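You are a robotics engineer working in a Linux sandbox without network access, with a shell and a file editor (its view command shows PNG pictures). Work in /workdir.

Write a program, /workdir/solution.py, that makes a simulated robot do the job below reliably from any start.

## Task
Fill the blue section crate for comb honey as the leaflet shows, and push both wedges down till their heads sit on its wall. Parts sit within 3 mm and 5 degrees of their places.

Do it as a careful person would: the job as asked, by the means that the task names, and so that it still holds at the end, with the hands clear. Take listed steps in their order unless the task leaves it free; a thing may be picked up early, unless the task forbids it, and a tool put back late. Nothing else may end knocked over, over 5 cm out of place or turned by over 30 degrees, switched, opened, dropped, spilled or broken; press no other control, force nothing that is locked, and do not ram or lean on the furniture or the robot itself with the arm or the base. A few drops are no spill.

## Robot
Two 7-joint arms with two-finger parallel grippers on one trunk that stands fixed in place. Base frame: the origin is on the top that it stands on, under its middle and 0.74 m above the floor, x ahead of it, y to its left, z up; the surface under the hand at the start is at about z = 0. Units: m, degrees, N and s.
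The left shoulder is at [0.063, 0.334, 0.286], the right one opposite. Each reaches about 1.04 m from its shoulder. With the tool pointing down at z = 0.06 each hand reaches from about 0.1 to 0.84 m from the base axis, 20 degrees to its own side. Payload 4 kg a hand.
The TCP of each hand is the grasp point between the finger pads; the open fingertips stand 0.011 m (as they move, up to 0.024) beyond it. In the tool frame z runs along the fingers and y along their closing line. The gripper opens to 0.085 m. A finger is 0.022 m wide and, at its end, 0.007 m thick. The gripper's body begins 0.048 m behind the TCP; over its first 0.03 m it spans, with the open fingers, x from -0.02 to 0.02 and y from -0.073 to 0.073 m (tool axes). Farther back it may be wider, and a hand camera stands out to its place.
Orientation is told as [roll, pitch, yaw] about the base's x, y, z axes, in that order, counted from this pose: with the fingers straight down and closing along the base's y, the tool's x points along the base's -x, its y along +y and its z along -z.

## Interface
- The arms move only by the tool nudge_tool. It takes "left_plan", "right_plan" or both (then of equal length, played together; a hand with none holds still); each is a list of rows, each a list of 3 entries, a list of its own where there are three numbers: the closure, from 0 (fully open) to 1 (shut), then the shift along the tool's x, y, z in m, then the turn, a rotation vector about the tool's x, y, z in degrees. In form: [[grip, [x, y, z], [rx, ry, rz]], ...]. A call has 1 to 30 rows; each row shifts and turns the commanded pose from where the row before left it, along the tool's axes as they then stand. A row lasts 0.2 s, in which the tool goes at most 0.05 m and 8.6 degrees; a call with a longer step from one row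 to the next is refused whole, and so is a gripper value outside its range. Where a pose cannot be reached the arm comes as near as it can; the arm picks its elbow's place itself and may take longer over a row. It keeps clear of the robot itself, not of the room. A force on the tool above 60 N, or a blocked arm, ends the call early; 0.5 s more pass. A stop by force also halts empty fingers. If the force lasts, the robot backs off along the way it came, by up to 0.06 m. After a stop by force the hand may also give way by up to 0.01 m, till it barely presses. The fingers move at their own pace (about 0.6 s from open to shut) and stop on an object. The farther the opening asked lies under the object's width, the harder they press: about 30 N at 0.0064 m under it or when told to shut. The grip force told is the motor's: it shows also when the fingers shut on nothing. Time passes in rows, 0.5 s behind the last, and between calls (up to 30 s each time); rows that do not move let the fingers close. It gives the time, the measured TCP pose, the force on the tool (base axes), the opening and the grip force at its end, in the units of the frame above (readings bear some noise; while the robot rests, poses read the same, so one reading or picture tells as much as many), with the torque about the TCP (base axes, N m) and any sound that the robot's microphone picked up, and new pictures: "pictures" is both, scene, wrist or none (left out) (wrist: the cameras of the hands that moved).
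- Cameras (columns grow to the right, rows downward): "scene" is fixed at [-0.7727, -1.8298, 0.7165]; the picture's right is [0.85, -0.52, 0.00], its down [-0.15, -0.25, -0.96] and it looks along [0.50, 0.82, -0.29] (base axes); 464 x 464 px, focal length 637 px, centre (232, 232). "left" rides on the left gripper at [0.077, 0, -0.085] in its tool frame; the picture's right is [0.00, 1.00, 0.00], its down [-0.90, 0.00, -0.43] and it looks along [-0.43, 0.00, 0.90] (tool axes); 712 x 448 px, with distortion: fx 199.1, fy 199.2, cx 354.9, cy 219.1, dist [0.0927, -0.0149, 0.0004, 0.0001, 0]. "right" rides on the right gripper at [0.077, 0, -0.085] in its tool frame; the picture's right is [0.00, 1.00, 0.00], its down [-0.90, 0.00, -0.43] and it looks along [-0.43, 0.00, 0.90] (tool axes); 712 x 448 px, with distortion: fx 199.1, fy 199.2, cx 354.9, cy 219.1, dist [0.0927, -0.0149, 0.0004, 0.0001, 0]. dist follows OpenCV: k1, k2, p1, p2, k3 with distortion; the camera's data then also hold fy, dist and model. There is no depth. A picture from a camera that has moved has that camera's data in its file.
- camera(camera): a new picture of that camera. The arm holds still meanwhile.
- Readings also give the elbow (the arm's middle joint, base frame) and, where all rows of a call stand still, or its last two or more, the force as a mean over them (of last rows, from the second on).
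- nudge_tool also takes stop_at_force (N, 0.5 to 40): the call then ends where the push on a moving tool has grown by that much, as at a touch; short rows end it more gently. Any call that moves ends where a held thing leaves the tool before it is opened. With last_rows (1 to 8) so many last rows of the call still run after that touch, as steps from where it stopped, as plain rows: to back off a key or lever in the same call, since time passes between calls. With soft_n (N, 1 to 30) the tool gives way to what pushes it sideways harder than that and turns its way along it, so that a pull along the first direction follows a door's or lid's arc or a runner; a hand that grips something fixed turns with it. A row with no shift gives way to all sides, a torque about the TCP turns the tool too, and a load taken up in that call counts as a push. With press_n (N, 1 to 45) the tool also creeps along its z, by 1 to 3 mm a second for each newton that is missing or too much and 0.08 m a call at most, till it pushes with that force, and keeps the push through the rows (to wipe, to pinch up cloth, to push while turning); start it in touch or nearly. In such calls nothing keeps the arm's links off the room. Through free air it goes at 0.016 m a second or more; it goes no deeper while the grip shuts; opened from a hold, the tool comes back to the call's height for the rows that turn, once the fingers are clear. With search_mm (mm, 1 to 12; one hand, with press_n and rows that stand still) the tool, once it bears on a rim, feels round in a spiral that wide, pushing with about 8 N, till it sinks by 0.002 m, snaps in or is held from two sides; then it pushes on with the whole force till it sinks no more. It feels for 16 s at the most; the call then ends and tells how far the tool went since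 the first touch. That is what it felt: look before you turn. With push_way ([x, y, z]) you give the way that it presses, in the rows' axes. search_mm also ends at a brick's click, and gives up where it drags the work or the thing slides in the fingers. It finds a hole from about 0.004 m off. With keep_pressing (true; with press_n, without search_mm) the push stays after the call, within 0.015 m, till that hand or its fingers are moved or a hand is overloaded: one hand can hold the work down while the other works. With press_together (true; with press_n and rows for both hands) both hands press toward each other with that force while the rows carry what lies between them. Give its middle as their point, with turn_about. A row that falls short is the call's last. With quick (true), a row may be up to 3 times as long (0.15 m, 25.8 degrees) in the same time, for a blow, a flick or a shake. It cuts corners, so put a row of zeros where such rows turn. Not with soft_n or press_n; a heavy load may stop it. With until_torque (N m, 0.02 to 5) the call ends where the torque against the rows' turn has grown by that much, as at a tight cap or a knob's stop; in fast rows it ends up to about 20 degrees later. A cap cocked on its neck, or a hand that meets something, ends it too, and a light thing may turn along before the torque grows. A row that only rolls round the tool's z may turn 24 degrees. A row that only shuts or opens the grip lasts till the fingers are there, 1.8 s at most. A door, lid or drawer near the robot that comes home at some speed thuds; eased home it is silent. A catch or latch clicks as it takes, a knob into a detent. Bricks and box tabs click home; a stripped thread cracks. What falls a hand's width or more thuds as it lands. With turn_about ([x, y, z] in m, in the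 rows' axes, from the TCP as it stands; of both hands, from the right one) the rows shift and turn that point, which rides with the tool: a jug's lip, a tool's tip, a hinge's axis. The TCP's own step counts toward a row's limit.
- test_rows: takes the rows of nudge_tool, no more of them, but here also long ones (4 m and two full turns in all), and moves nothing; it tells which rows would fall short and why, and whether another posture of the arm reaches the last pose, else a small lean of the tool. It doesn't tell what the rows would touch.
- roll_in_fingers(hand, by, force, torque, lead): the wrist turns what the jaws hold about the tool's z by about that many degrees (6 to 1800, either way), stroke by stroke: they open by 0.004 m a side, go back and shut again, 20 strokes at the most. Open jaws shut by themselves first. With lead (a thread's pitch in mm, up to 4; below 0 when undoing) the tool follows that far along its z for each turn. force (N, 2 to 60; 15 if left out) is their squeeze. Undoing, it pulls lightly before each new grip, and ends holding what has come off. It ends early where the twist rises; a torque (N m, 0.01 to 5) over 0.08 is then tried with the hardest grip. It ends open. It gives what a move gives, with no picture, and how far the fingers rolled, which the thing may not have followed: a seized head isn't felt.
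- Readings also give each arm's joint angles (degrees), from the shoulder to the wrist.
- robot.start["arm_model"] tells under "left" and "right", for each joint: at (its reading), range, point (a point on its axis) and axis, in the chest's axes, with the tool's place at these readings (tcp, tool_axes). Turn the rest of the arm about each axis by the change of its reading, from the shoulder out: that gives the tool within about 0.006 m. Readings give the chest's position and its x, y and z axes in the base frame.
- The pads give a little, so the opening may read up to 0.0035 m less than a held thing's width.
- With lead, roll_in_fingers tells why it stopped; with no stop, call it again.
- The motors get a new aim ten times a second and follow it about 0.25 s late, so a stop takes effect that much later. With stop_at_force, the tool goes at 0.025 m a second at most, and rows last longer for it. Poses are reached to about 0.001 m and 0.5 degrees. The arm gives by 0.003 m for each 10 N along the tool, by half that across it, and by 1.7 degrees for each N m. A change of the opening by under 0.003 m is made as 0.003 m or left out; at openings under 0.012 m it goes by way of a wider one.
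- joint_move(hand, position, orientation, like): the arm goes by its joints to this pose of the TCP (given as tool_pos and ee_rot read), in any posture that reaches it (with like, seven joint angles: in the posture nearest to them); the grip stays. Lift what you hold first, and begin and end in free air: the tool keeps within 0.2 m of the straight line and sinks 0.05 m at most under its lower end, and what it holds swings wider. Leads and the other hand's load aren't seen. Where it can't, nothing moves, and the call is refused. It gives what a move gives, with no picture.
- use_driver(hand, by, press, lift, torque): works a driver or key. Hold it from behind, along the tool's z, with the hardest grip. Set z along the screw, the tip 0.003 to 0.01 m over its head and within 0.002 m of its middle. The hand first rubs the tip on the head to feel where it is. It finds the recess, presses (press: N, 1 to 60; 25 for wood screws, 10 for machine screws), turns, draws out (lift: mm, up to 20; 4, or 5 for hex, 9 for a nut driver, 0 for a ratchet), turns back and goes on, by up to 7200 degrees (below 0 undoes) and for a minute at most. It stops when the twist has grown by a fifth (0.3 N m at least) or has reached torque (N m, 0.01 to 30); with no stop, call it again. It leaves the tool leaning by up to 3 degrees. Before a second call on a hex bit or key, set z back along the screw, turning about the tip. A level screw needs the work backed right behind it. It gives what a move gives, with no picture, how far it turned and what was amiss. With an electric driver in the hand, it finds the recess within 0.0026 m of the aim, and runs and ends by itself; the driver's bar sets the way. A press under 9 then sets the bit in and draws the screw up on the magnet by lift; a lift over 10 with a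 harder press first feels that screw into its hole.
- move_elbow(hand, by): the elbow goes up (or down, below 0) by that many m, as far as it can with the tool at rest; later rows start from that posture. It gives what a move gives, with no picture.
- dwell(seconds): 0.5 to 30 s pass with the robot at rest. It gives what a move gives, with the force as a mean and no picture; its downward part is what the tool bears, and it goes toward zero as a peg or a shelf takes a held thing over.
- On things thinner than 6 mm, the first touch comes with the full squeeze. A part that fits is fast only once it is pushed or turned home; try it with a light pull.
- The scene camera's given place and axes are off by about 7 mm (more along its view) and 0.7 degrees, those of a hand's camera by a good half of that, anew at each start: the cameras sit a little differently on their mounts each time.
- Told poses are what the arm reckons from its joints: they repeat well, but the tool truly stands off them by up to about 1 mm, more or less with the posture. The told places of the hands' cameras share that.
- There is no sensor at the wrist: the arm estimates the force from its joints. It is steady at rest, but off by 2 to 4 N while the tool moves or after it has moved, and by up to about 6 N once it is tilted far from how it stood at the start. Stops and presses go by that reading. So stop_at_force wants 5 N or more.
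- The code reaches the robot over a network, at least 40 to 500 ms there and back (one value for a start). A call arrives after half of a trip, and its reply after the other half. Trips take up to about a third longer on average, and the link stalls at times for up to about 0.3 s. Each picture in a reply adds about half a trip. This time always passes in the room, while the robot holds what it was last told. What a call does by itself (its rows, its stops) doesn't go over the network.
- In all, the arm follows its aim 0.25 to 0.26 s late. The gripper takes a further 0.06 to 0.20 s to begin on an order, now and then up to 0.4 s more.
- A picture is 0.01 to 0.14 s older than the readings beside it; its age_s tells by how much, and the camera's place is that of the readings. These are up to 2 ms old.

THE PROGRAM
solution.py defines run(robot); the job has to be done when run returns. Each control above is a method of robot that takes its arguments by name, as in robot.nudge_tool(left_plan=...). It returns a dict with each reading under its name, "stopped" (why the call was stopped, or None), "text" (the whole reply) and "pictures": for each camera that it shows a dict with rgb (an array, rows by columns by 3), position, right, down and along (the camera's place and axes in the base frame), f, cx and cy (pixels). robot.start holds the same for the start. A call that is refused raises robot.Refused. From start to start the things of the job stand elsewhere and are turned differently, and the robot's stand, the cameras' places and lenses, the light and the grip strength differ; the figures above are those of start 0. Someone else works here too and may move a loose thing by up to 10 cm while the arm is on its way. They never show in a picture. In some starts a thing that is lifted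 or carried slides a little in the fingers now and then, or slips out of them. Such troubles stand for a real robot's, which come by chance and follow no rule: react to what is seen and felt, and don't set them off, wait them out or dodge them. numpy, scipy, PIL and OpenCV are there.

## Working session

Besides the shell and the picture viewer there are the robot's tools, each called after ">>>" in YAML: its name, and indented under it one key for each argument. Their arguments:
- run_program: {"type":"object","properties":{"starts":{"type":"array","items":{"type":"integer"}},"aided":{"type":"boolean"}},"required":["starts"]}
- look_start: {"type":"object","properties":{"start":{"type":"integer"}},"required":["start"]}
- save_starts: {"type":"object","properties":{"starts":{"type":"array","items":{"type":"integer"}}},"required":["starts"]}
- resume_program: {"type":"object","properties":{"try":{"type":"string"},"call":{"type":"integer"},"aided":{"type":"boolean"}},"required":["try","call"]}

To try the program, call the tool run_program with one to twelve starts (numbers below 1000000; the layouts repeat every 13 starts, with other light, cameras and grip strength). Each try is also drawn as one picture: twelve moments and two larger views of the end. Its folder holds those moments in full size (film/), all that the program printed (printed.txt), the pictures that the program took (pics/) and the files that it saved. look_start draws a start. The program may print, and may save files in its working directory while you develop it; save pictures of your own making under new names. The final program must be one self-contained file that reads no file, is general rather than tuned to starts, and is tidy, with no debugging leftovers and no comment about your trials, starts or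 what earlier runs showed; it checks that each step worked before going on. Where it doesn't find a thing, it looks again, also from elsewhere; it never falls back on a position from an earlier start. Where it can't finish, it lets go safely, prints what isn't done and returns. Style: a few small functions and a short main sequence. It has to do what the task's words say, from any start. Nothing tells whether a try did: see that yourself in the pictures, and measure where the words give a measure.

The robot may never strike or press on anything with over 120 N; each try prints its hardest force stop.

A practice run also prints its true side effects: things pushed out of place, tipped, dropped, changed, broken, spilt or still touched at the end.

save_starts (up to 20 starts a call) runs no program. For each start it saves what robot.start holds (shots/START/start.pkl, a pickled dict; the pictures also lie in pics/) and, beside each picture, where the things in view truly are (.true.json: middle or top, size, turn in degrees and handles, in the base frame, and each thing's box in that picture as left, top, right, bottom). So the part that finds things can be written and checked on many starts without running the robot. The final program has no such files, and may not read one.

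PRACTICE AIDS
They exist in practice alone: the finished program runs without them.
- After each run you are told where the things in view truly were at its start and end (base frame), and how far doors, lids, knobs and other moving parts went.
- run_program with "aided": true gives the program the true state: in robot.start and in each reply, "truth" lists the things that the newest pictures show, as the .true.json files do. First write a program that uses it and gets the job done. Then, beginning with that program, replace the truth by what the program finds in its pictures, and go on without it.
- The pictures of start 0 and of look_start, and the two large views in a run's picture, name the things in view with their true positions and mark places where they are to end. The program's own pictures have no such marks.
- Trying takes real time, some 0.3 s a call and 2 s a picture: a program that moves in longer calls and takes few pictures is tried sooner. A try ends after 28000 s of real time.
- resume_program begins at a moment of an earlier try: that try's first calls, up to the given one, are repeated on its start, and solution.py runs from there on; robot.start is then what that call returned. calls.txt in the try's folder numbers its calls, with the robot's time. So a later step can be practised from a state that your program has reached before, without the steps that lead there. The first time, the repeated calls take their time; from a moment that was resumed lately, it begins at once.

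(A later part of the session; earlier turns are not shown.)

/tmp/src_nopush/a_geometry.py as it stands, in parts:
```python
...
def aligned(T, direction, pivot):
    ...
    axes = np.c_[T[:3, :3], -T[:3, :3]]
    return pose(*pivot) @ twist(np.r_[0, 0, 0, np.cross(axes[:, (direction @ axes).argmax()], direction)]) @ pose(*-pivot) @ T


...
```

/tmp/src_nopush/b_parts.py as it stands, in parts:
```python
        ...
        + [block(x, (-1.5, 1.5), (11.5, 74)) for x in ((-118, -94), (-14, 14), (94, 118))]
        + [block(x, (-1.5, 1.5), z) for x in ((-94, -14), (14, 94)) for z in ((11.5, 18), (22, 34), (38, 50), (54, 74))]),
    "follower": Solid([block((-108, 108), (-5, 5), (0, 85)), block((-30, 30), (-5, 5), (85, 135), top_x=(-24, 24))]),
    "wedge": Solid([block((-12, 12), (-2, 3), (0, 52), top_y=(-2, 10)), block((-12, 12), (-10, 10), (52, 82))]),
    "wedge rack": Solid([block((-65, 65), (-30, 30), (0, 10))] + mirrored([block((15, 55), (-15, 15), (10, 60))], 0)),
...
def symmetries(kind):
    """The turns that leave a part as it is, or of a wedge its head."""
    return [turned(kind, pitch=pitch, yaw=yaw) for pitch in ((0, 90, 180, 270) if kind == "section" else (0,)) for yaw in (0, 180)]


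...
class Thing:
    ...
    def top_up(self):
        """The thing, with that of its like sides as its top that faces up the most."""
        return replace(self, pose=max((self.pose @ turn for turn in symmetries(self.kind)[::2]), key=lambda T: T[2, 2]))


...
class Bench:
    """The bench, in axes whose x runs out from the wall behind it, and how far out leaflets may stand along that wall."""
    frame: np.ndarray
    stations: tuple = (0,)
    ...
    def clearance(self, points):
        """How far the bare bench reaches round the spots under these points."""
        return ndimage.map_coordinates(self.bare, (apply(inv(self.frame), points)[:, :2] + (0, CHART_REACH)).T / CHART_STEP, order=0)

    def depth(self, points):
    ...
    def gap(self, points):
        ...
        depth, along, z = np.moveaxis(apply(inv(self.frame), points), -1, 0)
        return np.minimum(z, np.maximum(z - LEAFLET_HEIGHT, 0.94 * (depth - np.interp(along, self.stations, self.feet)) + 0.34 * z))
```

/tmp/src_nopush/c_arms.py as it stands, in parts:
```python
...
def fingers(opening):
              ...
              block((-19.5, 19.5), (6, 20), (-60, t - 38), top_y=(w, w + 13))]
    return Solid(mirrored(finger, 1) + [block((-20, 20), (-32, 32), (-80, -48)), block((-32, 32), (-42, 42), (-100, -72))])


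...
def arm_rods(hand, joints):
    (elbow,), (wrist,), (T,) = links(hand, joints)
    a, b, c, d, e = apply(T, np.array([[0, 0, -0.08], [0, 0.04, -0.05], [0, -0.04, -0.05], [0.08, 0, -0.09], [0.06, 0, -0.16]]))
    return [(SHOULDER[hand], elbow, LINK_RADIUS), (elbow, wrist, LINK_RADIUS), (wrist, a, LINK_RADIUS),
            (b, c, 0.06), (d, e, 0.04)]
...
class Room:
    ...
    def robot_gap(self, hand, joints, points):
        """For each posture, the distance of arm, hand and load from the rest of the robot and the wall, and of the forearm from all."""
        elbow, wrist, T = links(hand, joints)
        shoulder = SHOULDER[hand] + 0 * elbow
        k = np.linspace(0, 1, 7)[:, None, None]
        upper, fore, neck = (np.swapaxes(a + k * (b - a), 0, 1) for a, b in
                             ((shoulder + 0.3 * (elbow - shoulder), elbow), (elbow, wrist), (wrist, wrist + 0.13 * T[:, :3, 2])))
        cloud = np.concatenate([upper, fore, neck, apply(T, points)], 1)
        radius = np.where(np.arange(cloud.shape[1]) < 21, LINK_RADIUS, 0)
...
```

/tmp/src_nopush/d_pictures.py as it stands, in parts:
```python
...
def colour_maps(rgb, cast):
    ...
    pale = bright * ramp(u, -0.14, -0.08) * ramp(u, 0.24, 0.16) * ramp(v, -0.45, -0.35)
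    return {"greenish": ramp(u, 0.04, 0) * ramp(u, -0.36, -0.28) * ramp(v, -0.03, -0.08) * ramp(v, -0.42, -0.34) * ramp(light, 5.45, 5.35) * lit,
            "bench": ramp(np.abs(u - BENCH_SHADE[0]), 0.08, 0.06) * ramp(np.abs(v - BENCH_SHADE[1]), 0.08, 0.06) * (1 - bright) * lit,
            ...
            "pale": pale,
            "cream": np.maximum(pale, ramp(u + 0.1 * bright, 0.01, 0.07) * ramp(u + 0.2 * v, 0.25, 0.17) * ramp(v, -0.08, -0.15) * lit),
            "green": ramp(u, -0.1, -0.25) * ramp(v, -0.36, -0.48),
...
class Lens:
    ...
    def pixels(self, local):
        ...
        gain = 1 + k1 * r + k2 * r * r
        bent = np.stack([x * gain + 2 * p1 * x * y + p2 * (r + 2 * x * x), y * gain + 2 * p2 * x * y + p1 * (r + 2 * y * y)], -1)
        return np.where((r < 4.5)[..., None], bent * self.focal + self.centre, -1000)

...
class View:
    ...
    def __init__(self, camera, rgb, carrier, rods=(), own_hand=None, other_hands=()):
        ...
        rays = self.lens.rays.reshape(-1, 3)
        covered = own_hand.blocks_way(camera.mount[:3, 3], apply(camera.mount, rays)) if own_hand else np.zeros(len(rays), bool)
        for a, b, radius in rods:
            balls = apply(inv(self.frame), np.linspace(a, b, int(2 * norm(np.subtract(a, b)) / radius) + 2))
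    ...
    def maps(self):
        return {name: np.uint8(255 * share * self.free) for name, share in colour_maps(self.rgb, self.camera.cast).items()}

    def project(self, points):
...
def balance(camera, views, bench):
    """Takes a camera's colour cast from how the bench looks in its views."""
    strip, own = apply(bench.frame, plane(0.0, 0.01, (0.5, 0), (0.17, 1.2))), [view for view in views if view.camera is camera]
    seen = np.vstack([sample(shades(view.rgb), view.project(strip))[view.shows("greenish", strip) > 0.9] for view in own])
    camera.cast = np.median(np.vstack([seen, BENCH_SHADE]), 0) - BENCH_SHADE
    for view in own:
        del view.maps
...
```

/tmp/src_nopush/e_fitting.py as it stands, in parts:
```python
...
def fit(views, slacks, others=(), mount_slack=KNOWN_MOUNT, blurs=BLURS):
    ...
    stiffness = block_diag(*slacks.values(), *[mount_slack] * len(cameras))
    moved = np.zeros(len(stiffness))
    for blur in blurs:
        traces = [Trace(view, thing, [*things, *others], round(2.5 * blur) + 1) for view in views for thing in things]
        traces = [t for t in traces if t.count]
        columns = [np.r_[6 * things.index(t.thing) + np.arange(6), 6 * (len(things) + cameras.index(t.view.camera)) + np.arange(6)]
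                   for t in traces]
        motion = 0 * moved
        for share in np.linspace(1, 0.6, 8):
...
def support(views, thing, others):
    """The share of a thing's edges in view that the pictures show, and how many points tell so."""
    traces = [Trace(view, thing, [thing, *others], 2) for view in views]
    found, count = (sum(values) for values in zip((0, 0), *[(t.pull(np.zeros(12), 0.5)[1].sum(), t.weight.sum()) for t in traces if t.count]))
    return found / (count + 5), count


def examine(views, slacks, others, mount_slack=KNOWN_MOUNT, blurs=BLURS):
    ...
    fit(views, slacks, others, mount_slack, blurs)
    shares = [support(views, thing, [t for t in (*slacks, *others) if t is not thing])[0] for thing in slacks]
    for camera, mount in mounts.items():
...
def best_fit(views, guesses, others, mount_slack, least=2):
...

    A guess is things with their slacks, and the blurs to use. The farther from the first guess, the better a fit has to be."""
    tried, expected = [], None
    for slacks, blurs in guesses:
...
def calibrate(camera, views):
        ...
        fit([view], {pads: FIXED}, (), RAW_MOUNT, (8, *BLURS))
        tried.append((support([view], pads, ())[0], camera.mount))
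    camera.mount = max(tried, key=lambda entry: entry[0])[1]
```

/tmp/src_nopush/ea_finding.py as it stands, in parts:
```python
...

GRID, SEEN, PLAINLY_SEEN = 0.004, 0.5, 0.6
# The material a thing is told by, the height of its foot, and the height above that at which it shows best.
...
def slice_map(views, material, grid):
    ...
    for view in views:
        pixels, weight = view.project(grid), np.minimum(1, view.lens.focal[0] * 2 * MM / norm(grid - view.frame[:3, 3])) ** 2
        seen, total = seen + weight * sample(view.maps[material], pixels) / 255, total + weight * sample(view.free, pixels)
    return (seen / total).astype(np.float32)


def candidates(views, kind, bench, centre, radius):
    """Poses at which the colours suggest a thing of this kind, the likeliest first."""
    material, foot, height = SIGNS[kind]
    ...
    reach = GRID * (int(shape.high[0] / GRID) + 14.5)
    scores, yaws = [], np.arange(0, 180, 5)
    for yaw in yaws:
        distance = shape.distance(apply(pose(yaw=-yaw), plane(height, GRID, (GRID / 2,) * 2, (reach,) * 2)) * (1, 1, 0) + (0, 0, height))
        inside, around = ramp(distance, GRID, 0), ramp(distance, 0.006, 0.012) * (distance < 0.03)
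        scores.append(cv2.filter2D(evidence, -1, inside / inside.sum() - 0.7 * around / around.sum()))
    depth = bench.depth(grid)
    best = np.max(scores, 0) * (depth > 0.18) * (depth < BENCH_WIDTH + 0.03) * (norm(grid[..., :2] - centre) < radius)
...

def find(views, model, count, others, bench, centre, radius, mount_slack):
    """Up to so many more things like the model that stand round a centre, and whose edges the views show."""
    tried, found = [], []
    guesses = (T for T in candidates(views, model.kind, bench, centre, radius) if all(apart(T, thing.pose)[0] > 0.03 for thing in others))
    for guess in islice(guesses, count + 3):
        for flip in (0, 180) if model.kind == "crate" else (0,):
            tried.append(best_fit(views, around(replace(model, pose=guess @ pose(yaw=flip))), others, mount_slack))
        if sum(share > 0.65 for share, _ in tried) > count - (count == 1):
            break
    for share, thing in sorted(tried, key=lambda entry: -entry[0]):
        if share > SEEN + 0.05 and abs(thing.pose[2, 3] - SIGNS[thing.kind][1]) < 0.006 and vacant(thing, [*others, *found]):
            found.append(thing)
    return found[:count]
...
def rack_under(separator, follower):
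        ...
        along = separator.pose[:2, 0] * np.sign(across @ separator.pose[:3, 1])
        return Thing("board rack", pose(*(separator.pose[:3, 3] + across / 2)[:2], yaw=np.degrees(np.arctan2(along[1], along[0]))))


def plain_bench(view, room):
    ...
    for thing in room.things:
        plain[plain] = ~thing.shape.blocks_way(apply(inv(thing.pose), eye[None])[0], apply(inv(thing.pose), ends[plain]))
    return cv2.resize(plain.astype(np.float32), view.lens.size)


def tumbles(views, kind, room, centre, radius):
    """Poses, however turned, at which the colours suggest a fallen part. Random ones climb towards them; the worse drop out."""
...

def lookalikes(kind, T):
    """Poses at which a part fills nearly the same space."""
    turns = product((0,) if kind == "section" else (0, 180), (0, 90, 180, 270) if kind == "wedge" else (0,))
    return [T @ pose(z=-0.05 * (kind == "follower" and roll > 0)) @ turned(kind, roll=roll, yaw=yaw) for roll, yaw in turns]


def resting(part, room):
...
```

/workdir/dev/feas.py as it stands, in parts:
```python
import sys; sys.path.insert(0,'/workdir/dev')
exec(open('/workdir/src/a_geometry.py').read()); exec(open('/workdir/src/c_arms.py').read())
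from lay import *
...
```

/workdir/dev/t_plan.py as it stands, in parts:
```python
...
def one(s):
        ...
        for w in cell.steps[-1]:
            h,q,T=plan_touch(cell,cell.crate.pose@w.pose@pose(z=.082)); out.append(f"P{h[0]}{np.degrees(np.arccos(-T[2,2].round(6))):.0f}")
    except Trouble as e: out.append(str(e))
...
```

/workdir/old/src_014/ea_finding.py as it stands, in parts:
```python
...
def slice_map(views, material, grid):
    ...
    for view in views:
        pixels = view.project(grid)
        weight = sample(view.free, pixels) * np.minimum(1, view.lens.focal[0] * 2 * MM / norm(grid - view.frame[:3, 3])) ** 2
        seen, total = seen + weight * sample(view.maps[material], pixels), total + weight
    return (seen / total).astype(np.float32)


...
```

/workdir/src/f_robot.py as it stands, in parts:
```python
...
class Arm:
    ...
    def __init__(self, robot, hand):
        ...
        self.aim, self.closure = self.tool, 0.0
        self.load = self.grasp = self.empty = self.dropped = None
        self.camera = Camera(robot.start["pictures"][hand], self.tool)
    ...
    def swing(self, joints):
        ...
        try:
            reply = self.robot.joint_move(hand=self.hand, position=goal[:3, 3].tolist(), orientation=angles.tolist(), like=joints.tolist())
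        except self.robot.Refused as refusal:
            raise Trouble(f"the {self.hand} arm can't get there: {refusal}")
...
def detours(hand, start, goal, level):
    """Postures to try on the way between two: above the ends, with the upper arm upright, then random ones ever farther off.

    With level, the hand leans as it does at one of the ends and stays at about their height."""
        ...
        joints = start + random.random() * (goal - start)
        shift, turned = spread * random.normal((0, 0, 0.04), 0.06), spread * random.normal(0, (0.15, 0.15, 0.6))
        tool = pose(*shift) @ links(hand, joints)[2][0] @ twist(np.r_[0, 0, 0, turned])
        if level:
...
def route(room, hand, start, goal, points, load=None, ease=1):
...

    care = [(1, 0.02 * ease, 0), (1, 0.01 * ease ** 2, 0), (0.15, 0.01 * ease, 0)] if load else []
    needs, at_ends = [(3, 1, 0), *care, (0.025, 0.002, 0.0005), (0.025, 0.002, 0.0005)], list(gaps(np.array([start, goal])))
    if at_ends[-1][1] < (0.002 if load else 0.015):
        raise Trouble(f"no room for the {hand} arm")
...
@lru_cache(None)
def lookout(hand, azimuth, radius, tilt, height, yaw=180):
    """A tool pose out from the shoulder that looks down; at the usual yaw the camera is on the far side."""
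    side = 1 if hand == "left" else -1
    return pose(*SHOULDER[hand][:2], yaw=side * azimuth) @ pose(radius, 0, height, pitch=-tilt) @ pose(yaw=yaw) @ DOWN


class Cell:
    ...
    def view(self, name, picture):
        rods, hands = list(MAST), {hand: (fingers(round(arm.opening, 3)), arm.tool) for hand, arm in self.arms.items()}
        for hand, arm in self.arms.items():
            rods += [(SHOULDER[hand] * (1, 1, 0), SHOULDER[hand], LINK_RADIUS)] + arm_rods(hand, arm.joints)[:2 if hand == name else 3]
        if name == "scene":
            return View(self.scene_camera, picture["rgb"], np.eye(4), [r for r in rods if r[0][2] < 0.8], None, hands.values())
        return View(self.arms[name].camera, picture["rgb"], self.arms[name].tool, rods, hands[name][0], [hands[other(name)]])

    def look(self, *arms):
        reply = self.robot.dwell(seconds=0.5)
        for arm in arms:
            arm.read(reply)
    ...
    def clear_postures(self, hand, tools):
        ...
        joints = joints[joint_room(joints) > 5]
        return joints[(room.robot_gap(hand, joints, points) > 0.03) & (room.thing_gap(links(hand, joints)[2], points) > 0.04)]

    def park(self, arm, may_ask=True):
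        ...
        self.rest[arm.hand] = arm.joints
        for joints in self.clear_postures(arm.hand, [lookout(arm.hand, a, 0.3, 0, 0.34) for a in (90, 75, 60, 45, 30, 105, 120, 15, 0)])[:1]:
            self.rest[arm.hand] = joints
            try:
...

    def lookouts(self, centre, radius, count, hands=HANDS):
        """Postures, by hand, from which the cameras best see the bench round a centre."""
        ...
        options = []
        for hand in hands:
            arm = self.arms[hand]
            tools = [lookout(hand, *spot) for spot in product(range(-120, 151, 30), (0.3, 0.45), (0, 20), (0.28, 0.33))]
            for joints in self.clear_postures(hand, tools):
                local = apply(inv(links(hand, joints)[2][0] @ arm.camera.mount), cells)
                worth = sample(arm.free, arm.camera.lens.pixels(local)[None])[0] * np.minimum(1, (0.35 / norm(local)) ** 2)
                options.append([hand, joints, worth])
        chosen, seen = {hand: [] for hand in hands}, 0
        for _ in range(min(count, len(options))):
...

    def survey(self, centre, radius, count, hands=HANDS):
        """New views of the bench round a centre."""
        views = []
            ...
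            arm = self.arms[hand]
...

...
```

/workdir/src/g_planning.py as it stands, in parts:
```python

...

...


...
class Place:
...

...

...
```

```bash
cd /workdir; cat > /tmp/e2.py <<'E'
exec(open('dev/ed.py').read())
sub('src/a_geometry.py',
('''    return pose(*pivot) @ twist(np.r_[0, 0, 0, np.cross(axes[:, (direction @ axes).argmax()], direction)]) @ pose(*-pivot) @ T
''','''    nearest = axes[:, (direction @ axes).argmax()]
    return pose(*pivot) @ twist(np.r_[0, 0, 0, np.cross(nearest, direction)]) @ pose(*-pivot) @ T
'''))
sub('src/b_parts.py',
('''        + [block(x, (-1.5, 1.5), z) for x in ((-94, -14), (14, 94)) for z in ((11.5, 18), (22, 34), (38, 50), (54, 74))]),
''','''        + [block(x, (-1.5, 1.5), z) for x in ((-94, -14), (14, 94))
           for z in ((11.5, 18), (22, 34), (38, 50), (54, 74))]),
'''),
('''    return [turned(kind, pitch=pitch, yaw=yaw) for pitch in ((0, 90, 180, 270) if kind == "section" else (0,)) for yaw in (0, 180)]
''','''    pitches = (0, 90, 180, 270) if kind == "section" else (0,)
    return [turned(kind, pitch=pitch, yaw=yaw) for pitch in pitches for yaw in (0, 180)]
'''),
('''        return replace(self, pose=max((self.pose @ turn for turn in symmetries(self.kind)[::2]), key=lambda T: T[2, 2]))
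''','''        return replace(self, pose=max((self.pose @ S for S in symmetries(self.kind)[::2]), key=lambda T: T[2, 2]))
'''),
('''    """The bench, in axes whose x runs out from the wall behind it, and how far out leaflets may stand along that wall."""
''','''    """The bench, in axes whose x runs out from the wall behind it, and how far out leaflets stand along that wall."""
'''),
('''        return ndimage.map_coordinates(self.bare, (apply(inv(self.frame), points)[:, :2] + (0, CHART_REACH)).T / CHART_STEP, order=0)
''','''        spots = apply(inv(self.frame), points)[:, :2] + (0, CHART_REACH)
        return ndimage.map_coordinates(self.bare, spots.T / CHART_STEP, order=0)
'''),
('''        return np.minimum(z, np.maximum(z - LEAFLET_HEIGHT, 0.94 * (depth - np.interp(along, self.stations, self.feet)) + 0.34 * z))
''','''        off_slope = 0.94 * (depth - np.interp(along, self.stations, self.feet)) + 0.34 * z
        return np.minimum(z, np.maximum(z - LEAFLET_HEIGHT, off_slope))
'''))
sub('src/c_arms.py',
('''    return Solid(mirrored(finger, 1) + [block((-20, 20), (-32, 32), (-80, -48)), block((-32, 32), (-42, 42), (-100, -72))])
''','''    palm = [block((-20, 20), (-32, 32), (-80, -48)), block((-32, 32), (-42, 42), (-100, -72))]
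    return Solid(mirrored(finger, 1) + palm)
'''),
('''    (elbow,), (wrist,), (T,) = links(hand, joints)
    a, b, c, d, e = apply(T, np.array([[0, 0, -0.08], [0, 0.04, -0.05], [0, -0.04, -0.05], [0.08, 0, -0.09], [0.06, 0, -0.16]]))
''','''    """Upper arm, forearm, neck, fingers and camera as rods: two ends and a radius."""
    (elbow,), (wrist,), (T,) = links(hand, joints)
    a, b, c, d, e = apply(T, MM * np.array([[0, 0, -80], [0, 40, -50], [0, -40, -50], [80, 0, -90], [60, 0, -160]]))
'''),
('''        """For each posture, the distance of arm, hand and load from the rest of the robot and the wall, and of the forearm from all."""
''','''        """For each posture, the least distance of arm and points on the tool from the rest of the robot and the wall.

        That of the forearm from the things counts too."""
'''),
('''        upper, fore, neck = (np.swapaxes(a + k * (b - a), 0, 1) for a, b in
                             ((shoulder + 0.3 * (elbow - shoulder), elbow), (elbow, wrist), (wrist, wrist + 0.13 * T[:, :3, 2])))
''','''        ends = shoulder + 0.3 * (elbow - shoulder), elbow, wrist, wrist + 0.13 * T[:, :3, 2]
        upper, fore, neck = (np.swapaxes(a + k * (b - a), 0, 1) for a, b in zip(ends, ends[1:]))
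'''))
cut('src/d_pictures.py','    return {"greenish"','            "wood"','''    greenish = ramp(u, 0.04, 0) * ramp(u, -0.36, -0.28) * ramp(v, -0.03, -0.08) * ramp(v, -0.42, -0.34)
    like_bench = ramp(np.abs(u - BENCH_SHADE[0]), 0.08, 0.06) * ramp(np.abs(v - BENCH_SHADE[1]), 0.08, 0.06)
    shaded_pale = ramp(u + 0.1 * bright, 0.01, 0.07) * ramp(u + 0.2 * v, 0.25, 0.17) * ramp(v, -0.08, -0.15)
    return {"greenish": greenish * ramp(light, 5.45, 5.35) * lit,
            "bench": like_bench * (1 - bright) * lit,
''')
sub('src/d_pictures.py',
('np.maximum(pale, ramp(u + 0.1 * bright, 0.01, 0.07) * ramp(u + 0.2 * v, 0.25, 0.17) * ramp(v, -0.08, -0.15) * lit)','np.maximum(pale, shaded_pale * lit)'),
('''2 * p1 * x * y + p2 * (r + 2 * x * x), y * gain''','''2 * p1 * x * y + p2 * (r + 2 * x * x),
                         y * gain'''),
('''        covered = own_hand.blocks_way(camera.mount[:3, 3], apply(camera.mount, rays)) if own_hand else np.zeros(len(rays), bool)
''','''        covered = np.zeros(len(rays), bool)
        if own_hand:
            covered |= own_hand.blocks_way(camera.mount[:3, 3], apply(camera.mount, rays))
'''),
('''        return {name: np.uint8(255 * share * self.free) for name, share in colour_maps(self.rgb, self.camera.cast).items()}
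''','''        shares = colour_maps(self.rgb, self.camera.cast)
        return {material: np.uint8(255 * share * self.free) for material, share in shares.items()}
'''),
('''    strip, own = apply(bench.frame, plane(0.0, 0.01, (0.5, 0), (0.17, 1.2))), [view for view in views if view.camera is camera]
    seen = np.vstack([sample(shades(view.rgb), view.project(strip))[view.shows("greenish", strip) > 0.9] for view in own])
    camera.cast = np.median(np.vstack([seen, BENCH_SHADE]), 0) - BENCH_SHADE
''','''    strip = apply(bench.frame, plane(0.0, 0.01, (0.5, 0), (0.17, 1.2)))
    own = [view for view in views if view.camera is camera]
    seen = [sample(shades(view.rgb), view.project(strip))[view.shows("greenish", strip) > 0.9] for view in own]
    camera.cast = np.median(np.vstack([*seen, BENCH_SHADE]), 0) - BENCH_SHADE
'''))
sub('src/e_fitting.py',
('''        columns = [np.r_[6 * things.index(t.thing) + np.arange(6), 6 * (len(things) + cameras.index(t.view.camera)) + np.arange(6)]
                   for t in traces]
''','''        columns = [np.r_[unknowns[t.thing], unknowns[t.view.camera]] for t in traces]
'''),
('''    moved = np.zeros(len(stiffness))
''','''    unknowns = dict(zip(things + cameras, np.arange(len(stiffness)).reshape(-1, 6)))
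    moved = np.zeros(len(stiffness))
'''),
('''    """The share of a thing's edges in view that the pictures show, and how many points tell so."""
    traces = [Trace(view, thing, [thing, *others], 2) for view in views]
    found, count = (sum(values) for values in zip((0, 0), *[(t.pull(np.zeros(12), 0.5)[1].sum(), t.weight.sum()) for t in traces if t.count]))
    return found / (count + 5), count
''','''    """The share of a thing's edges in view that the pictures show."""
    traces = [Trace(view, thing, [thing, *others], 2) for view in views]
    found = sum(trace.pull(np.zeros(12), 0.5)[1].sum() for trace in traces if trace.count)
    return found / (sum(trace.weight.sum() for trace in traces if trace.count) + 5)
'''),
('if t is not thing])[0] for thing in slacks]','if t is not thing]) for thing in slacks]'),
('support([view], pads, ())[0]','support([view], pads, ())'),
('''    A guess is things with their slacks, and the blurs to use. The farther from the first guess, the better a fit has to be."""''',
'''    A guess is things with their slacks, and the blurs to use.
    The farther from the first guess, the better a fit has to be."""'''))
sub('src/ea_finding.py',
('''        pixels, weight = view.project(grid), np.minimum(1, view.lens.focal[0] * 2 * MM / norm(grid - view.frame[:3, 3])) ** 2
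        seen, total = seen + weight * sample(view.maps[material], pixels) / 255, total + weight * sample(view.free, pixels)
''','''        pixels = view.project(grid)
        weight = np.minimum(1, view.lens.focal[0] * 2 * MM / norm(grid - view.frame[:3, 3])) ** 2
        seen += weight * sample(view.maps[material], pixels) / 255
        total += weight * sample(view.free, pixels)
'''),
('''    scores, yaws = [], np.arange(0, 180, 5)
''','''    patch = plane(height, GRID, (GRID / 2,) * 2, (reach,) * 2)
    scores, yaws = [], np.arange(0, 180, 5)
'''),
('''        distance = shape.distance(apply(pose(yaw=-yaw), plane(height, GRID, (GRID / 2,) * 2, (reach,) * 2)) * (1, 1, 0) + (0, 0, height))
        inside, around = ramp(distance, GRID, 0), ramp(distance, 0.006, 0.012) * (distance < 0.03)
        scores.append(cv2.filter2D(evidence, -1, inside / inside.sum() - 0.7 * around / around.sum()))
''','''        distance = shape.distance(apply(pose(yaw=-yaw), patch))
        inside, outside = ramp(distance, GRID, 0), ramp(distance, 0.006, 0.012) * (distance < 0.03)
        scores.append(cv2.filter2D(evidence, -1, inside / inside.sum() - 0.7 * outside / outside.sum()))
'''),
('''bench, centre, radius) if all(apart(T''','''bench, centre, radius)
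               if all(apart(T'''),
('''        if share > SEEN + 0.05 and abs(thing.pose[2, 3] - SIGNS[thing.kind][1]) < 0.006 and vacant(thing, [*others, *found]):
''','''        stands = abs(thing.pose[2, 3] - SIGNS[thing.kind][1]) < 0.006
        if share > SEEN + 0.05 and stands and vacant(thing, [*others, *found]):
'''),
('''        return Thing("board rack", pose(*(separator.pose[:3, 3] + across / 2)[:2], yaw=np.degrees(np.arctan2(along[1], along[0]))))
''','''        middle = separator.pose[:2, 3] + across[:2] / 2
        return Thing("board rack", pose(*middle, yaw=np.degrees(np.arctan2(along[1], along[0]))))
'''),
('''        plain[plain] = ~thing.shape.blocks_way(apply(inv(thing.pose), eye[None])[0], apply(inv(thing.pose), ends[plain]))
''','''        local = inv(thing.pose)
        plain[plain] = ~thing.shape.blocks_way(apply(local, eye[None])[0], apply(local, ends[plain]))
'''),
('''    return [T @ pose(z=-0.05 * (kind == "follower" and roll > 0)) @ turned(kind, roll=roll, yaw=yaw) for roll, yaw in turns]
''','''    return [T @ pose(z=-0.05 * (kind == "follower" and roll > 0)) @ turned(kind, roll=roll, yaw=yaw)
            for roll, yaw in turns]
'''))
cut('src/ea_finding.py','def tumbles(','def lookalikes(','''def oddness(views, kind, room, centre, radius):
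    """How much each free cell of the space round a centre looks like a part of this kind, and not like the bench."""
    material = {"section": "cream", "separator": "brown"}.get(kind, SIGNS[kind][0])
    for view in views:
        unexpected = 0.65 + 0.35 * plain_bench(view, room)
        view.maps["odd"] = view.maps[material] * unexpected - 1.5 * np.float32(view.maps["bench"])
    grids = (plane(z, VOXEL, centre, (radius, radius)) for z in np.arange(-VOXEL, 0.22, VOXEL))
    return np.dstack([np.where(room.gap(grid) > -MM, slice_map(views, "odd", grid), -0.5) for grid in grids])


def tumbles(views, kind, room, centre, radius):
    """Poses, however turned, at which the colours suggest a fallen part.

    Random poses climb towards them, and the worse half drops out after each stage."""
    shape, random = SHAPES[kind], np.random.default_rng(len(views))
    field, origin = oddness(views, kind, room, centre, radius), np.r_[np.subtract(centre, radius), -VOXEL]
    cloud = random.uniform(shape.low - 0.015, shape.high + 0.015, (30000, 3))
    inner = random.choice(shape.surface(0.008), 200)
    outer = random.choice(cloud[np.abs(shape.distance(cloud) - 0.011) < 0.004], 200)
    points = np.vstack([inner, outer]) - inner.mean(0)
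    chance = field.ravel().clip(1e-6).astype(float) ** 3
    poses, scores = np.tile(np.eye(4), (1600, 1, 1)), np.full(1600, -np.inf)
    poses[:, :3, :3] = Rotation.from_quat(random.normal(size=(1600, 4))).as_matrix()
    cells = random.choice(len(chance), 1600, p=chance / chance.sum())
    poses[:, :3, 3] = origin + VOXEL * np.transpose(np.unravel_index(cells, field.shape))
    for reach, rounds in (0.02, 12), (0.012, 18), (0.008, 30), (0.005, 40), (0.003, 40):
        for _ in range(rounds):
            moves, size = poses.copy(), reach * random.random((len(poses), 1))
            shifts, turns = size * random.normal(size=(2, len(poses), 3))
            moves[:, :3, 3] += shifts
            moves[:, :3, :3] = moves[:, :3, :3] @ Rotation.from_rotvec(2 * turns / shape.radius).as_matrix()
            where = np.moveaxis(apply(moves, points) - origin, -1, 0) / VOXEL
            seen = ndimage.map_coordinates(field, where, order=1, cval=-0.5)
            new = seen[:, :200].mean(1) - 0.7 * seen[:, 200:].clip(0).mean(1)
            poses[new > scores], scores = moves[new > scores], np.maximum(new, scores)
        better = np.argsort(-scores)[:len(poses) // 2]
        poses, scores = poses[better], scores[better]
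    poses = poses @ pose(*-inner.mean(0))
    while len(poses):
        yield poses[0]
        poses = poses[shape.distance(apply(inv(poses[0]) @ poses, shape.corners.reshape(-1, 3))).max(1) > 0.015]


''')
sub('src/ea_finding.py',('GRID, SEEN, PLAINLY_SEEN = 0.004, 0.5, 0.6','GRID, VOXEL = 0.004, 0.005\nSEEN, PLAINLY_SEEN = 0.5, 0.6'))
sub('src/f_robot.py',
('''orientation=angles.tolist(), like=joints''','''orientation=angles.tolist(),
                                          like=joints'''),
('''    """Postures to try on the way between two: above the ends, with the upper arm upright, then random ones ever farther off.
''','''    """Postures to try on the way between two: above the ends, with the upper arm upright, then random ones.
'''),
('''        shift, turned = spread * random.normal((0, 0, 0.04), 0.06), spread * random.normal(0, (0.15, 0.15, 0.6))
        tool = pose(*shift) @ links(hand, joints)[2][0] @ twist(np.r_[0, 0, 0, turned])''','''        shift, spin = spread * random.normal((0, 0, 0.04), 0.06), spread * random.normal(0, (0.15, 0.15, 0.6))
        tool = pose(*shift) @ links(hand, joints)[2][0] @ twist(np.r_[0, 0, 0, spin])'''),
('''    care = [(1, 0.02 * ease, 0), (1, 0.01 * ease ** 2, 0), (0.15, 0.01 * ease, 0)] if load else []
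    needs, at_ends = [(3, 1, 0), *care, (0.025, 0.002, 0.0005), (0.025, 0.002, 0.0005)], list(gaps(np.array([start, goal])))
''','''    # For each gap: how much is wanted, how much less than at an end will do, and how that grows by the degree.
    care = [(1, 0.02 * ease, 0), (1, 0.01 * ease ** 2, 0), (0.15, 0.01 * ease, 0)] if load else []
    needs = [(3, 1, 0), *care, (0.025, 0.002, 0.0005), (0.025, 0.002, 0.0005)]
    at_ends = list(gaps(np.array([start, goal])))
'''),
('''        rods, hands = list(MAST), {hand: (fingers(round(arm.opening, 3)), arm.tool) for hand, arm in self.arms.items()}
        for hand, arm in self.arms.items():
            rods += [(SHOULDER[hand] * (1, 1, 0), SHOULDER[hand], LINK_RADIUS)] + arm_rods(hand, arm.joints)[:2 if hand == name else 3]
        if name == "scene":
            return View(self.scene_camera, picture["rgb"], np.eye(4), [r for r in rods if r[0][2] < 0.8], None, hands.values())
        return View(self.arms[name].camera, picture["rgb"], self.arms[name].tool, rods, hands[name][0], [hands[other(name)]])
''','''        rods, hands = list(MAST), {hand: (fingers(round(arm.opening, 3)), arm.tool) for hand, arm in self.arms.items()}
        for hand, arm in self.arms.items():
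            rods.append((SHOULDER[hand] * (1, 1, 0), SHOULDER[hand], LINK_RADIUS))
            rods += arm_rods(hand, arm.joints)[:2 if hand == name else 3]
        if name == "scene":
            rods = [rod for rod in rods if rod[0][2] < 0.8]
            return View(self.scene_camera, picture["rgb"], np.eye(4), rods, None, hands.values())
        arm = self.arms[name]
        return View(arm.camera, picture["rgb"], arm.tool, rods, hands[name][0], [hands[other(name)]])
'''),
('''        return joints[(room.robot_gap(hand, joints, points) > 0.03) & (room.thing_gap(links(hand, joints)[2], points) > 0.04)]
''','''        off_things = room.thing_gap(links(hand, joints)[2], points) > 0.04
        return joints[off_things & (room.robot_gap(hand, joints, points) > 0.03)]
'''),
('''        for joints in self.clear_postures(arm.hand, [lookout(arm.hand, a, 0.3, 0, 0.34) for a in (90, 75, 60, 45, 30, 105, 120, 15, 0)])[:1]:
''','''        tools = [lookout(arm.hand, azimuth, 0.3, 0, 0.34) for azimuth in (90, 75, 60, 45, 30, 105, 120, 15, 0)]
        for joints in self.clear_postures(arm.hand, tools)[:1]:
'''),
('''                worth = sample(arm.free, arm.camera.lens.pixels(local)[None])[0] * np.minimum(1, (0.35 / norm(local)) ** 2)
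                options.append([hand, joints, worth])
''','''                shown = sample(arm.free, arm.camera.lens.pixels(local)[None])[0]
                options.append([hand, joints, shown * np.minimum(1, (0.35 / norm(local)) ** 2)])
'''),
('''        """Postures from which an arm's camera sees a face from the side, the best first. Stages are pairs of room and target."""
''','''        """Postures from which an arm's camera sees a face from the side, the best first.

        Each stage is a room to keep clear in and a target to see there."""
'''),
('''        tools[:, :3, :3] = Rotation.from_euler("zyz", random.uniform((0, 100, 0), (360, 180, 360), (len(tools), 3)), degrees=True).as_matrix()
''','''        angles = random.uniform((0, 100, 0), (360, 180, 360), (len(tools), 3))
        tools[:, :3, :3] = Rotation.from_euler("zyz", angles, degrees=True).as_matrix()
'''),
('''def lookout(hand, azimuth, radius, tilt, height, yaw=180):
    """A tool pose out from the shoulder that looks down; at the usual yaw the camera is on the far side."""
    side = 1 if hand == "left" else -1
    return pose(*SHOULDER[hand][:2], yaw=side * azimuth) @ pose(radius, 0, height, pitch=-tilt) @ pose(yaw=yaw) @ DOWN
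''','''def lookout(hand, azimuth, radius, tilt, height):
    """A tool pose out from the shoulder that looks down, with the camera on the far side."""
    side = 1 if hand == "left" else -1
    return pose(*SHOULDER[hand][:2], yaw=side * azimuth) @ pose(radius, 0, height, pitch=-tilt) @ pose(yaw=180) @ DOWN
'''),
('def lookouts(self, centre, radius, count, hands=HANDS):','def lookouts(self, centre, radius, count):'),
('''        for hand in hands:
            arm = self.arms[hand]
''','''        for hand, arm in self.arms.items():
'''),
('{hand: [] for hand in hands}','{hand: [] for hand in HANDS}'),
('def survey(self, centre, radius, count, hands=HANDS):','def survey(self, centre, radius, count):'),
('self.lookouts(centre, radius, count, hands)','self.lookouts(centre, radius, count)'),
('''            if len(hands) > 1:
                self.park(arm)
''','''            self.park(arm)
'''),
('self.load = self.grasp = self.empty = self.dropped = None','self.load = self.grasp = self.empty = self.dropped = None'),
)
sub('src/g_planning.py',
('''        Each tight gap is entered one side at a time: the part is set lightly against that side before it passes the other.
        A board dips the end at which it is held, a section uses the separator and its neighbour."""''',
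'''        Each tight gap is entered one side at a time: the part is set lightly against that side before it passes the
        other. A board dips the end at which it is held, a section uses the separator and its neighbour."""'''),
('''at(against, y, 18)], [at(0, y, z + 0.3)]]''','''at(against, y, 18)],
                    [at(0, y, z + 0.3)]]'''),
('''at(x, y + 3.3, 81)], [at(x, y + 3.3, 72)''','''at(x, y + 3.3, 81)],
                    [at(x, y + 3.3, 72)'''),
('''        """How awkwardly the hand stands at a part in this pose: leaning, with its camera below, or coming from the side."""''',
'''        """How awkwardly the hand stands at a part in this pose: leaning, with its camera below, or from the side."""'''),
('''        return lean / 20 + 4 * ramp(lean, 55, 90) + 2 * max(0, -camera) + 3 * (1 - T[2, :3] @ self.out) if lean < 100 else np.inf
''','''        if lean >= 100:
            return np.inf
        return lean / 20 + 4 * ramp(lean, 55, 90) + 2 * max(0, -camera) + 3 * (1 - T[2, :3] @ self.out)
'''),
('''(0, 45, -45, 90, -90)), (at(118''','''(0, 45, -45, 90, -90)),
                           (at(118'''),
('''(18,), (0,))]
             + [(side @ pose(roll=roll), width, (11,), (0,)) for side, width, _, _ in HOLDS["wedge"][2:] for roll in (20, -20)]}''',
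'''(18,), (0,)),
                       *((side @ pose(roll=roll), width, (11,), (0,))
                         for side, width, _, _ in HOLDS["wedge"][2:] for roll in (20, -20))]}'''),
('[turn @ side for turn in symmetries(kind)]','[S @ side for S in symmetries(kind)]'),
)
cut('src/g_planning.py','def stops(','def plan_press(','''def rests(part):
    """A part's resting poses about the origin that have about the same side up as it has now."""
    middle = Thing(part.kind, np.eye(4)).points.mean(0)
    poses = [pose(roll=roll, pitch=pitch) @ pose(*-middle) for roll, pitch in RESTS[part.kind]]
    likeness = [T[2, :3] @ part.pose[2, :3] for T in poses]
    poses = [T for T, like in zip(poses, likeness) if like > max(likeness) - 0.3]
    return [raised(T, -Thing(part.kind, T).points[:, 2].min()) for T in poses]


def stop_poses(cell, part):
    """Where a part might be set down: a board in its rack, all but sections flat on something tall, any on bare bench."""
    random, bench = np.random.default_rng(len(cell.tries)), cell.bench
    for stand in cell.things:
        if stand.kind == "board rack" and part.kind in ("separator", "follower"):
            yield stand.pose @ at(0, 25 if part.kind == "follower" else -25, 10)
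    for stand, yaw in product(cell.things, range(0, 360, 30)):
        if stand.kind in ("crate", "section") and stand.pose[2, 2] > 0.99 and part.kind == "separator":
            yield stand.pose @ pose(z=stand.shape.high[2], yaw=yaw) @ at(0, 37, 1.5, roll=90)
    for number, rest in product(range(1000), rests(part)):
        T = pose(yaw=random.uniform(0, 360)) @ rest
        if part.kind != "section" and number < 40:
            yield cell.crate.pose @ at(random.uniform(-70, 70), 11, 113.5) @ T
        T = pose(*random.normal(part.middle[:2], 0.08 + number / 4000)) @ T
        if bench.clearance(Thing(part.kind, T).points).min() > 0.025 and bench.depth(T[:3, 3]) < BENCH_WIDTH - 0.1:
            yield T


def stops(cell, part):
    """The first of those poses at which nothing else is."""
    room = Room(cell.bench, [thing for thing in cell.things if thing is not part], None)
    free = (T for T in stop_poses(cell, part) if room.gap(Thing(part.kind, T).points).min() > -0.002)
    return [Stop("a stop", part.kind, inv(cell.crate.pose) @ T) for T in islice(free, 80)]


def passage(room, hand, tools, opening, load=np.zeros((0, 3))):
    """How awkward it is to pass these tool poses, and the posture to begin in, which has room for a load's points."""
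    options = [(np.inf, None)]
    for swivel in (0, 20, -20, 40, -40):
        joints = posture(hand, tools, swivel)
        play = joint_room(joints).min()
        if play > 4 and np.ptp(joints, axis=0).max() < 90 and abs(swivel) / 10 < options[-1][0]:
            gap = room.robot_gap(hand, joints, hand_points(opening)).min()
            if gap > 0.022 and room.robot_gap(hand, joints[0], load)[0] > 0.004:
                options.append((abs(swivel) / 10 + 5 * ramp(gap, 0.06, 0.022) + 3 * ramp(play, 15, 4), joints[0]))
    effort, joints = min(options, key=lambda option: option[0])
    gap = -1 if joints is None else room.thing_gap(tools, hand_points(opening, 0.005)).min()
    return (effort + 3 * ramp(gap, 0.005, 0.001), joints) if gap > 0.001 else (np.inf, None)


@dataclass
class Plan:
    """How a part gets to a place. Without a hand, it doesn't."""
    effort: float
    part: Thing
    place: Place
    hand: str = None
    grasp: Grasp = None
    flip: np.ndarray = None
    over_part: np.ndarray = None
    over_place: np.ndarray = None


class Planner:
    """Weighs the ways to bring a part of the kind that is next. One that has fallen on the crate comes first."""

    def __init__(self, cell):
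        self.cell, self.crate = cell, cell.crate
        group = next(group for group in cell.steps if not all(place.part for place in group))
        self.kind, self.due = group[0].kind, [place for place in group if not place.part]
        self.empty = [place for place in cell.places if place.kind == self.kind and not place.part]
        parts = [thing for thing in cell.things if thing.kind == self.kind]
        self.parts = [part for part in parts if self.on_crate(part)] or parts
        self.fetch, self.bring, self.pair = (lru_cache(None)(method) for method in (self.fetch, self.bring, self.pair))

    def on_crate(self, part):
        return (np.abs(apply(inv(self.crate.pose), part.points)) < self.crate.shape.high)[:, :2].all(1).any()

    def passage(self, hand, grasp, tools, gape, more):
        things = {*(thing for thing in self.cell.things if [thing] != self.parts), *more}
        room = Room(self.cell.bench, list(things), self.cell.rest[other(hand)])
        return passage(room, hand, tools, grasp.width + gape, Thing(self.kind, inv(grasp.pose)).points)

    def fetch(self, part, grasp, hand):
        """The passage down to a part."""
        tools = [raised(part.pose @ grasp.backed(back), up) for back, up in ((0.025, LIFT - 0.025), (0.025, 0), (0, 0))]
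        return self.passage(hand, grasp, np.array(tools), GAPE, [part])

    def bring(self, place, grasp, hand, flip):
        """The passage down to a place and off the part there, with the places filled that come before it."""
        legs, leaving = (place.tools(pose(yaw=flip) @ grasp.backed(back)) for back in (0, BACK_OFF))
        tools = self.crate.pose @ np.array([leg[0] for leg in legs[:-1]] + legs[-1] + leaving[-1])
        before = self.due if place in self.empty and place not in self.due else []
        return self.passage(hand, grasp, tools, RELEASE, [Thing(self.kind, self.crate.pose @ p.pose) for p in before])

    def holds(self, part, place):
        """Efforts, grasps and flips for a part and a place, the easiest first.

        A section that leans may roll between the fingers, so it only goes to a stop."""
        options = grasps(self.kind, False)
        if isinstance(place, Stop):
            options = options + grasps(self.kind, True)
        elif self.kind == "section" and abs(part.pose[2, 1]) > 0.2:
            options = []
        options = [(grasp.effort + grasp.strain(part.pose) + grasp.strain(place.pose @ pose(yaw=flip)), grasp, flip)
                   for flip in ((0,) if self.kind == "wedge" else (0, 180)) for grasp in options]
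        return sorted(options, key=lambda option: option[0])

    def times_tried(self, hand, tool):
        earlier = [plan.part.pose @ plan.grasp.pose for plan in self.cell.tries if plan.hand == hand]
        return sum((apart(T, tool) < (0.02, 25)).all() for T in earlier)

    def pair(self, part, place):
        """The best plan for a part and a place."""
        best = Plan(OUT_OF_REACH, part, place)
        for (effort, grasp, flip), hand in product(self.holds(part, place), HANDS):
            if effort < best.effort and effort + self.fetch(part, grasp, hand)[0] < best.effort:
                first, over_part = self.fetch(part, grasp, hand)
                second, over_place = self.bring(place, grasp, hand, flip)
                swing = 0 if over_place is None else np.abs(over_part - over_place).max() / 120
                effort += first + second + swing + 5 * self.times_tried(hand, part.pose @ grasp.pose)
                if effort < best.effort:
                    best = Plan(effort, part, place, hand, grasp, pose(yaw=flip), over_part, over_place)
        return best

    def straight_in(self):
        """A plan for a place that is due, chosen so that the other parts can still reach theirs, or None."""
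        orders = [list(map(self.pair, self.parts, order)) for order in permutations(self.empty, len(self.parts))]
        for order in sorted(orders, key=lambda order: sum(plan.effort for plan in order)):
            for plan in sorted(order, key=lambda plan: -plan.effort):
                if plan.hand and plan.place in self.due:
                    return plan

    def by_stop(self):
        """A plan for a stop from which a part can go straight in."""
        def efforts():
            for plan in (self.pair(part, stop) for part in self.parts for stop in stops(self.cell, part)):
                if plan.hand:
                    there = Thing(self.kind, self.crate.pose @ plan.place.pose).top_up()
                    yield plan.effort + min(self.pair(there, place).effort for place in self.due), plan

        ways = list(islice((way for way in efforts() if way[0] < OUT_OF_REACH), 8))
        if not ways:
            raise Trouble(f"no hand can take the {self.kind}")
        return min(ways, key=lambda way: way[0])[1]


def plan_next(cell):
    planner = Planner(cell)
    return planner.straight_in() or planner.by_stop()


''')
sub('src/g_planning.py',
('''# ---------------------------------------------------------------- planning

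''','''# ---------------------------------------------------------------- planning

OUT_OF_REACH = 100


'''),
('''    """The hand, its posture above a wedge, and the tool pose at which shut fingertips have its head where it belongs."""''',
'''    """The hand, its posture above a wedge, and the tool pose at which shut fingertips have the wedge's head home."""'''),
('''                options.append((effort + abs(tilt) / 5 + np.abs(joints - cell.arms[hand].joints).max() / 120, hand, joints, tool))
''','''                effort += abs(tilt) / 5 + np.abs(joints - cell.arms[hand].joints).max() / 120
                options.append((effort, hand, joints, tool))
'''),
('''    """Where a part might be set down: a board in its rack, all but sections flat on something tall, any on bare bench."""''',
'''    """Where a part might be set down: a board in its rack, all but sections on something tall, any on bare bench."""'''))
sub('src/h_job.py',
('''    """Finds the bench and the crate's whereabouts, and learns how the hands' cameras sit and see. Gives the views taken."""''',
'''    """Finds the bench and the crate's whereabouts, and learns how the hands' cameras sit and see. Gives their views."""'''),
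('''            cell.things += find(views, model, missing(cell, kind), cell.things, cell.bench, cell.centre, 0.6, TURNED_MOUNT)
''','''            cell.things += find(views, model, missing(cell, kind), cell.things, cell.bench, cell.centre)
'''),
('''        while missing(cell, kind) and not missing(cell, "crate") and (part := find_fallen(views, kind, cell.room("left"), spot)):
''','''        while missing(cell, kind) and (part := find_fallen(views, kind, cell.room("left"), spot)):
'''),
('''            search(cell, views)
            search_fallen(cell, views, spot)
''','''            search(cell, views)
            if not missing(cell, "crate"):
                search_fallen(cell, views, spot)
'''),
('''    """Looks the bench over. Forgets what isn't where it was, and searches for what is missing, if need be from other places."""''',
'''    """Looks the bench over, forgets what isn't where it was, and searches for what is missing from ever more places."""'''),
('''    """Measures a packed part against the crate, and tells whether it sits within a distance and an angle of its place."""''',
'''    """Measures a packed part against the crate. Tells whether it sits within a distance and an angle of its place."""'''),
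('''    """Takes the load through the legs of its way in, with a look after each. Tells whether it arrived; if not, it backs out."""''',
'''    """Takes the load through the legs of its way in, with a look after each. Tells whether it arrived, else backs out."""'''),
('''    """Brings the next part into the crate or nearer to it. If that fails with the part still in the hand, it goes back."""''',
'''    """Brings the next part into the crate or to a stop. If that fails with the part still in the hand, it goes back."""'''),
('''    """Measures the parts in the crate, except the separator, which the sections hide. A wedge that is amiss is to be set anew."""''',
'''    """Measures the parts in the crate but the separator, which the sections hide. A wedge amiss is to be set anew."""'''),
('''    print("Not done:", ", ".join(place.name for place in cell.places if not place.part) or "seating all parts and the wedges")
''','''    left_out = ", ".join(place.name for place in cell.places if not place.part)
    print("Not done:", left_out or "seating all parts and the wedges")
'''),
('        except Trouble as trouble:','        except (Trouble, robot.Refused) as trouble:'))
sub('src/ea_finding.py',
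('def find(views, model, count, others, bench, centre, radius, mount_slack):','def find(views, model, count, others, bench, centre):'),
('candidates(views, model.kind, bench, centre, radius)\n','candidates(views, model.kind, bench, centre, 0.6)\n'),
('others, mount_slack))\n        if sum(share','others, TURNED_MOUNT))\n        if sum(share'))
E
python /tmp/e2.py; python dev/build.py; awk 'length>120 {print FILENAME":"FNR": "length" "$0}' src/*.py; sed -i 's/plan_touch/plan_press/' dev/t_plan.py; grep -n "survey(\|lookout(" src/*.py
```

```text
1806 lines
src/h_job.py:177: 122     """Takes the load through the legs of its way in, with a look after each. Tells whether it arrived, else backs out."""
src/f_robot.py:201:def lookout(hand, azimuth, radius, tilt, height):
src/f_robot.py:274:        tools = [lookout(arm.hand, azimuth, 0.3, 0, 0.34) for azimuth in (90, 75, 60, 45, 30, 105, 120, 15, 0)]
src/f_robot.py:293:            tools = [lookout(hand, *spot) for spot in product(range(-120, 151, 30), (0.3, 0.45), (0, 20), (0.28, 0.33))]
src/f_robot.py:309:    def survey(self, centre, radius, count):
src/h_job.py:28:    views += cell.survey(cell.centre, 0.48, 7)
src/h_job.py:71:    views = get_bearings(cell) if cell.start_views else park_both(cell) + cell.survey(cell.centre, 0.48, 7)
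src/h_job.py:79:            views += cell.survey(spot, radius, 4)
src/h_job.py:268:    views = cell.survey(cell.crate.pose[:2, 3], 0.15, 4)
```

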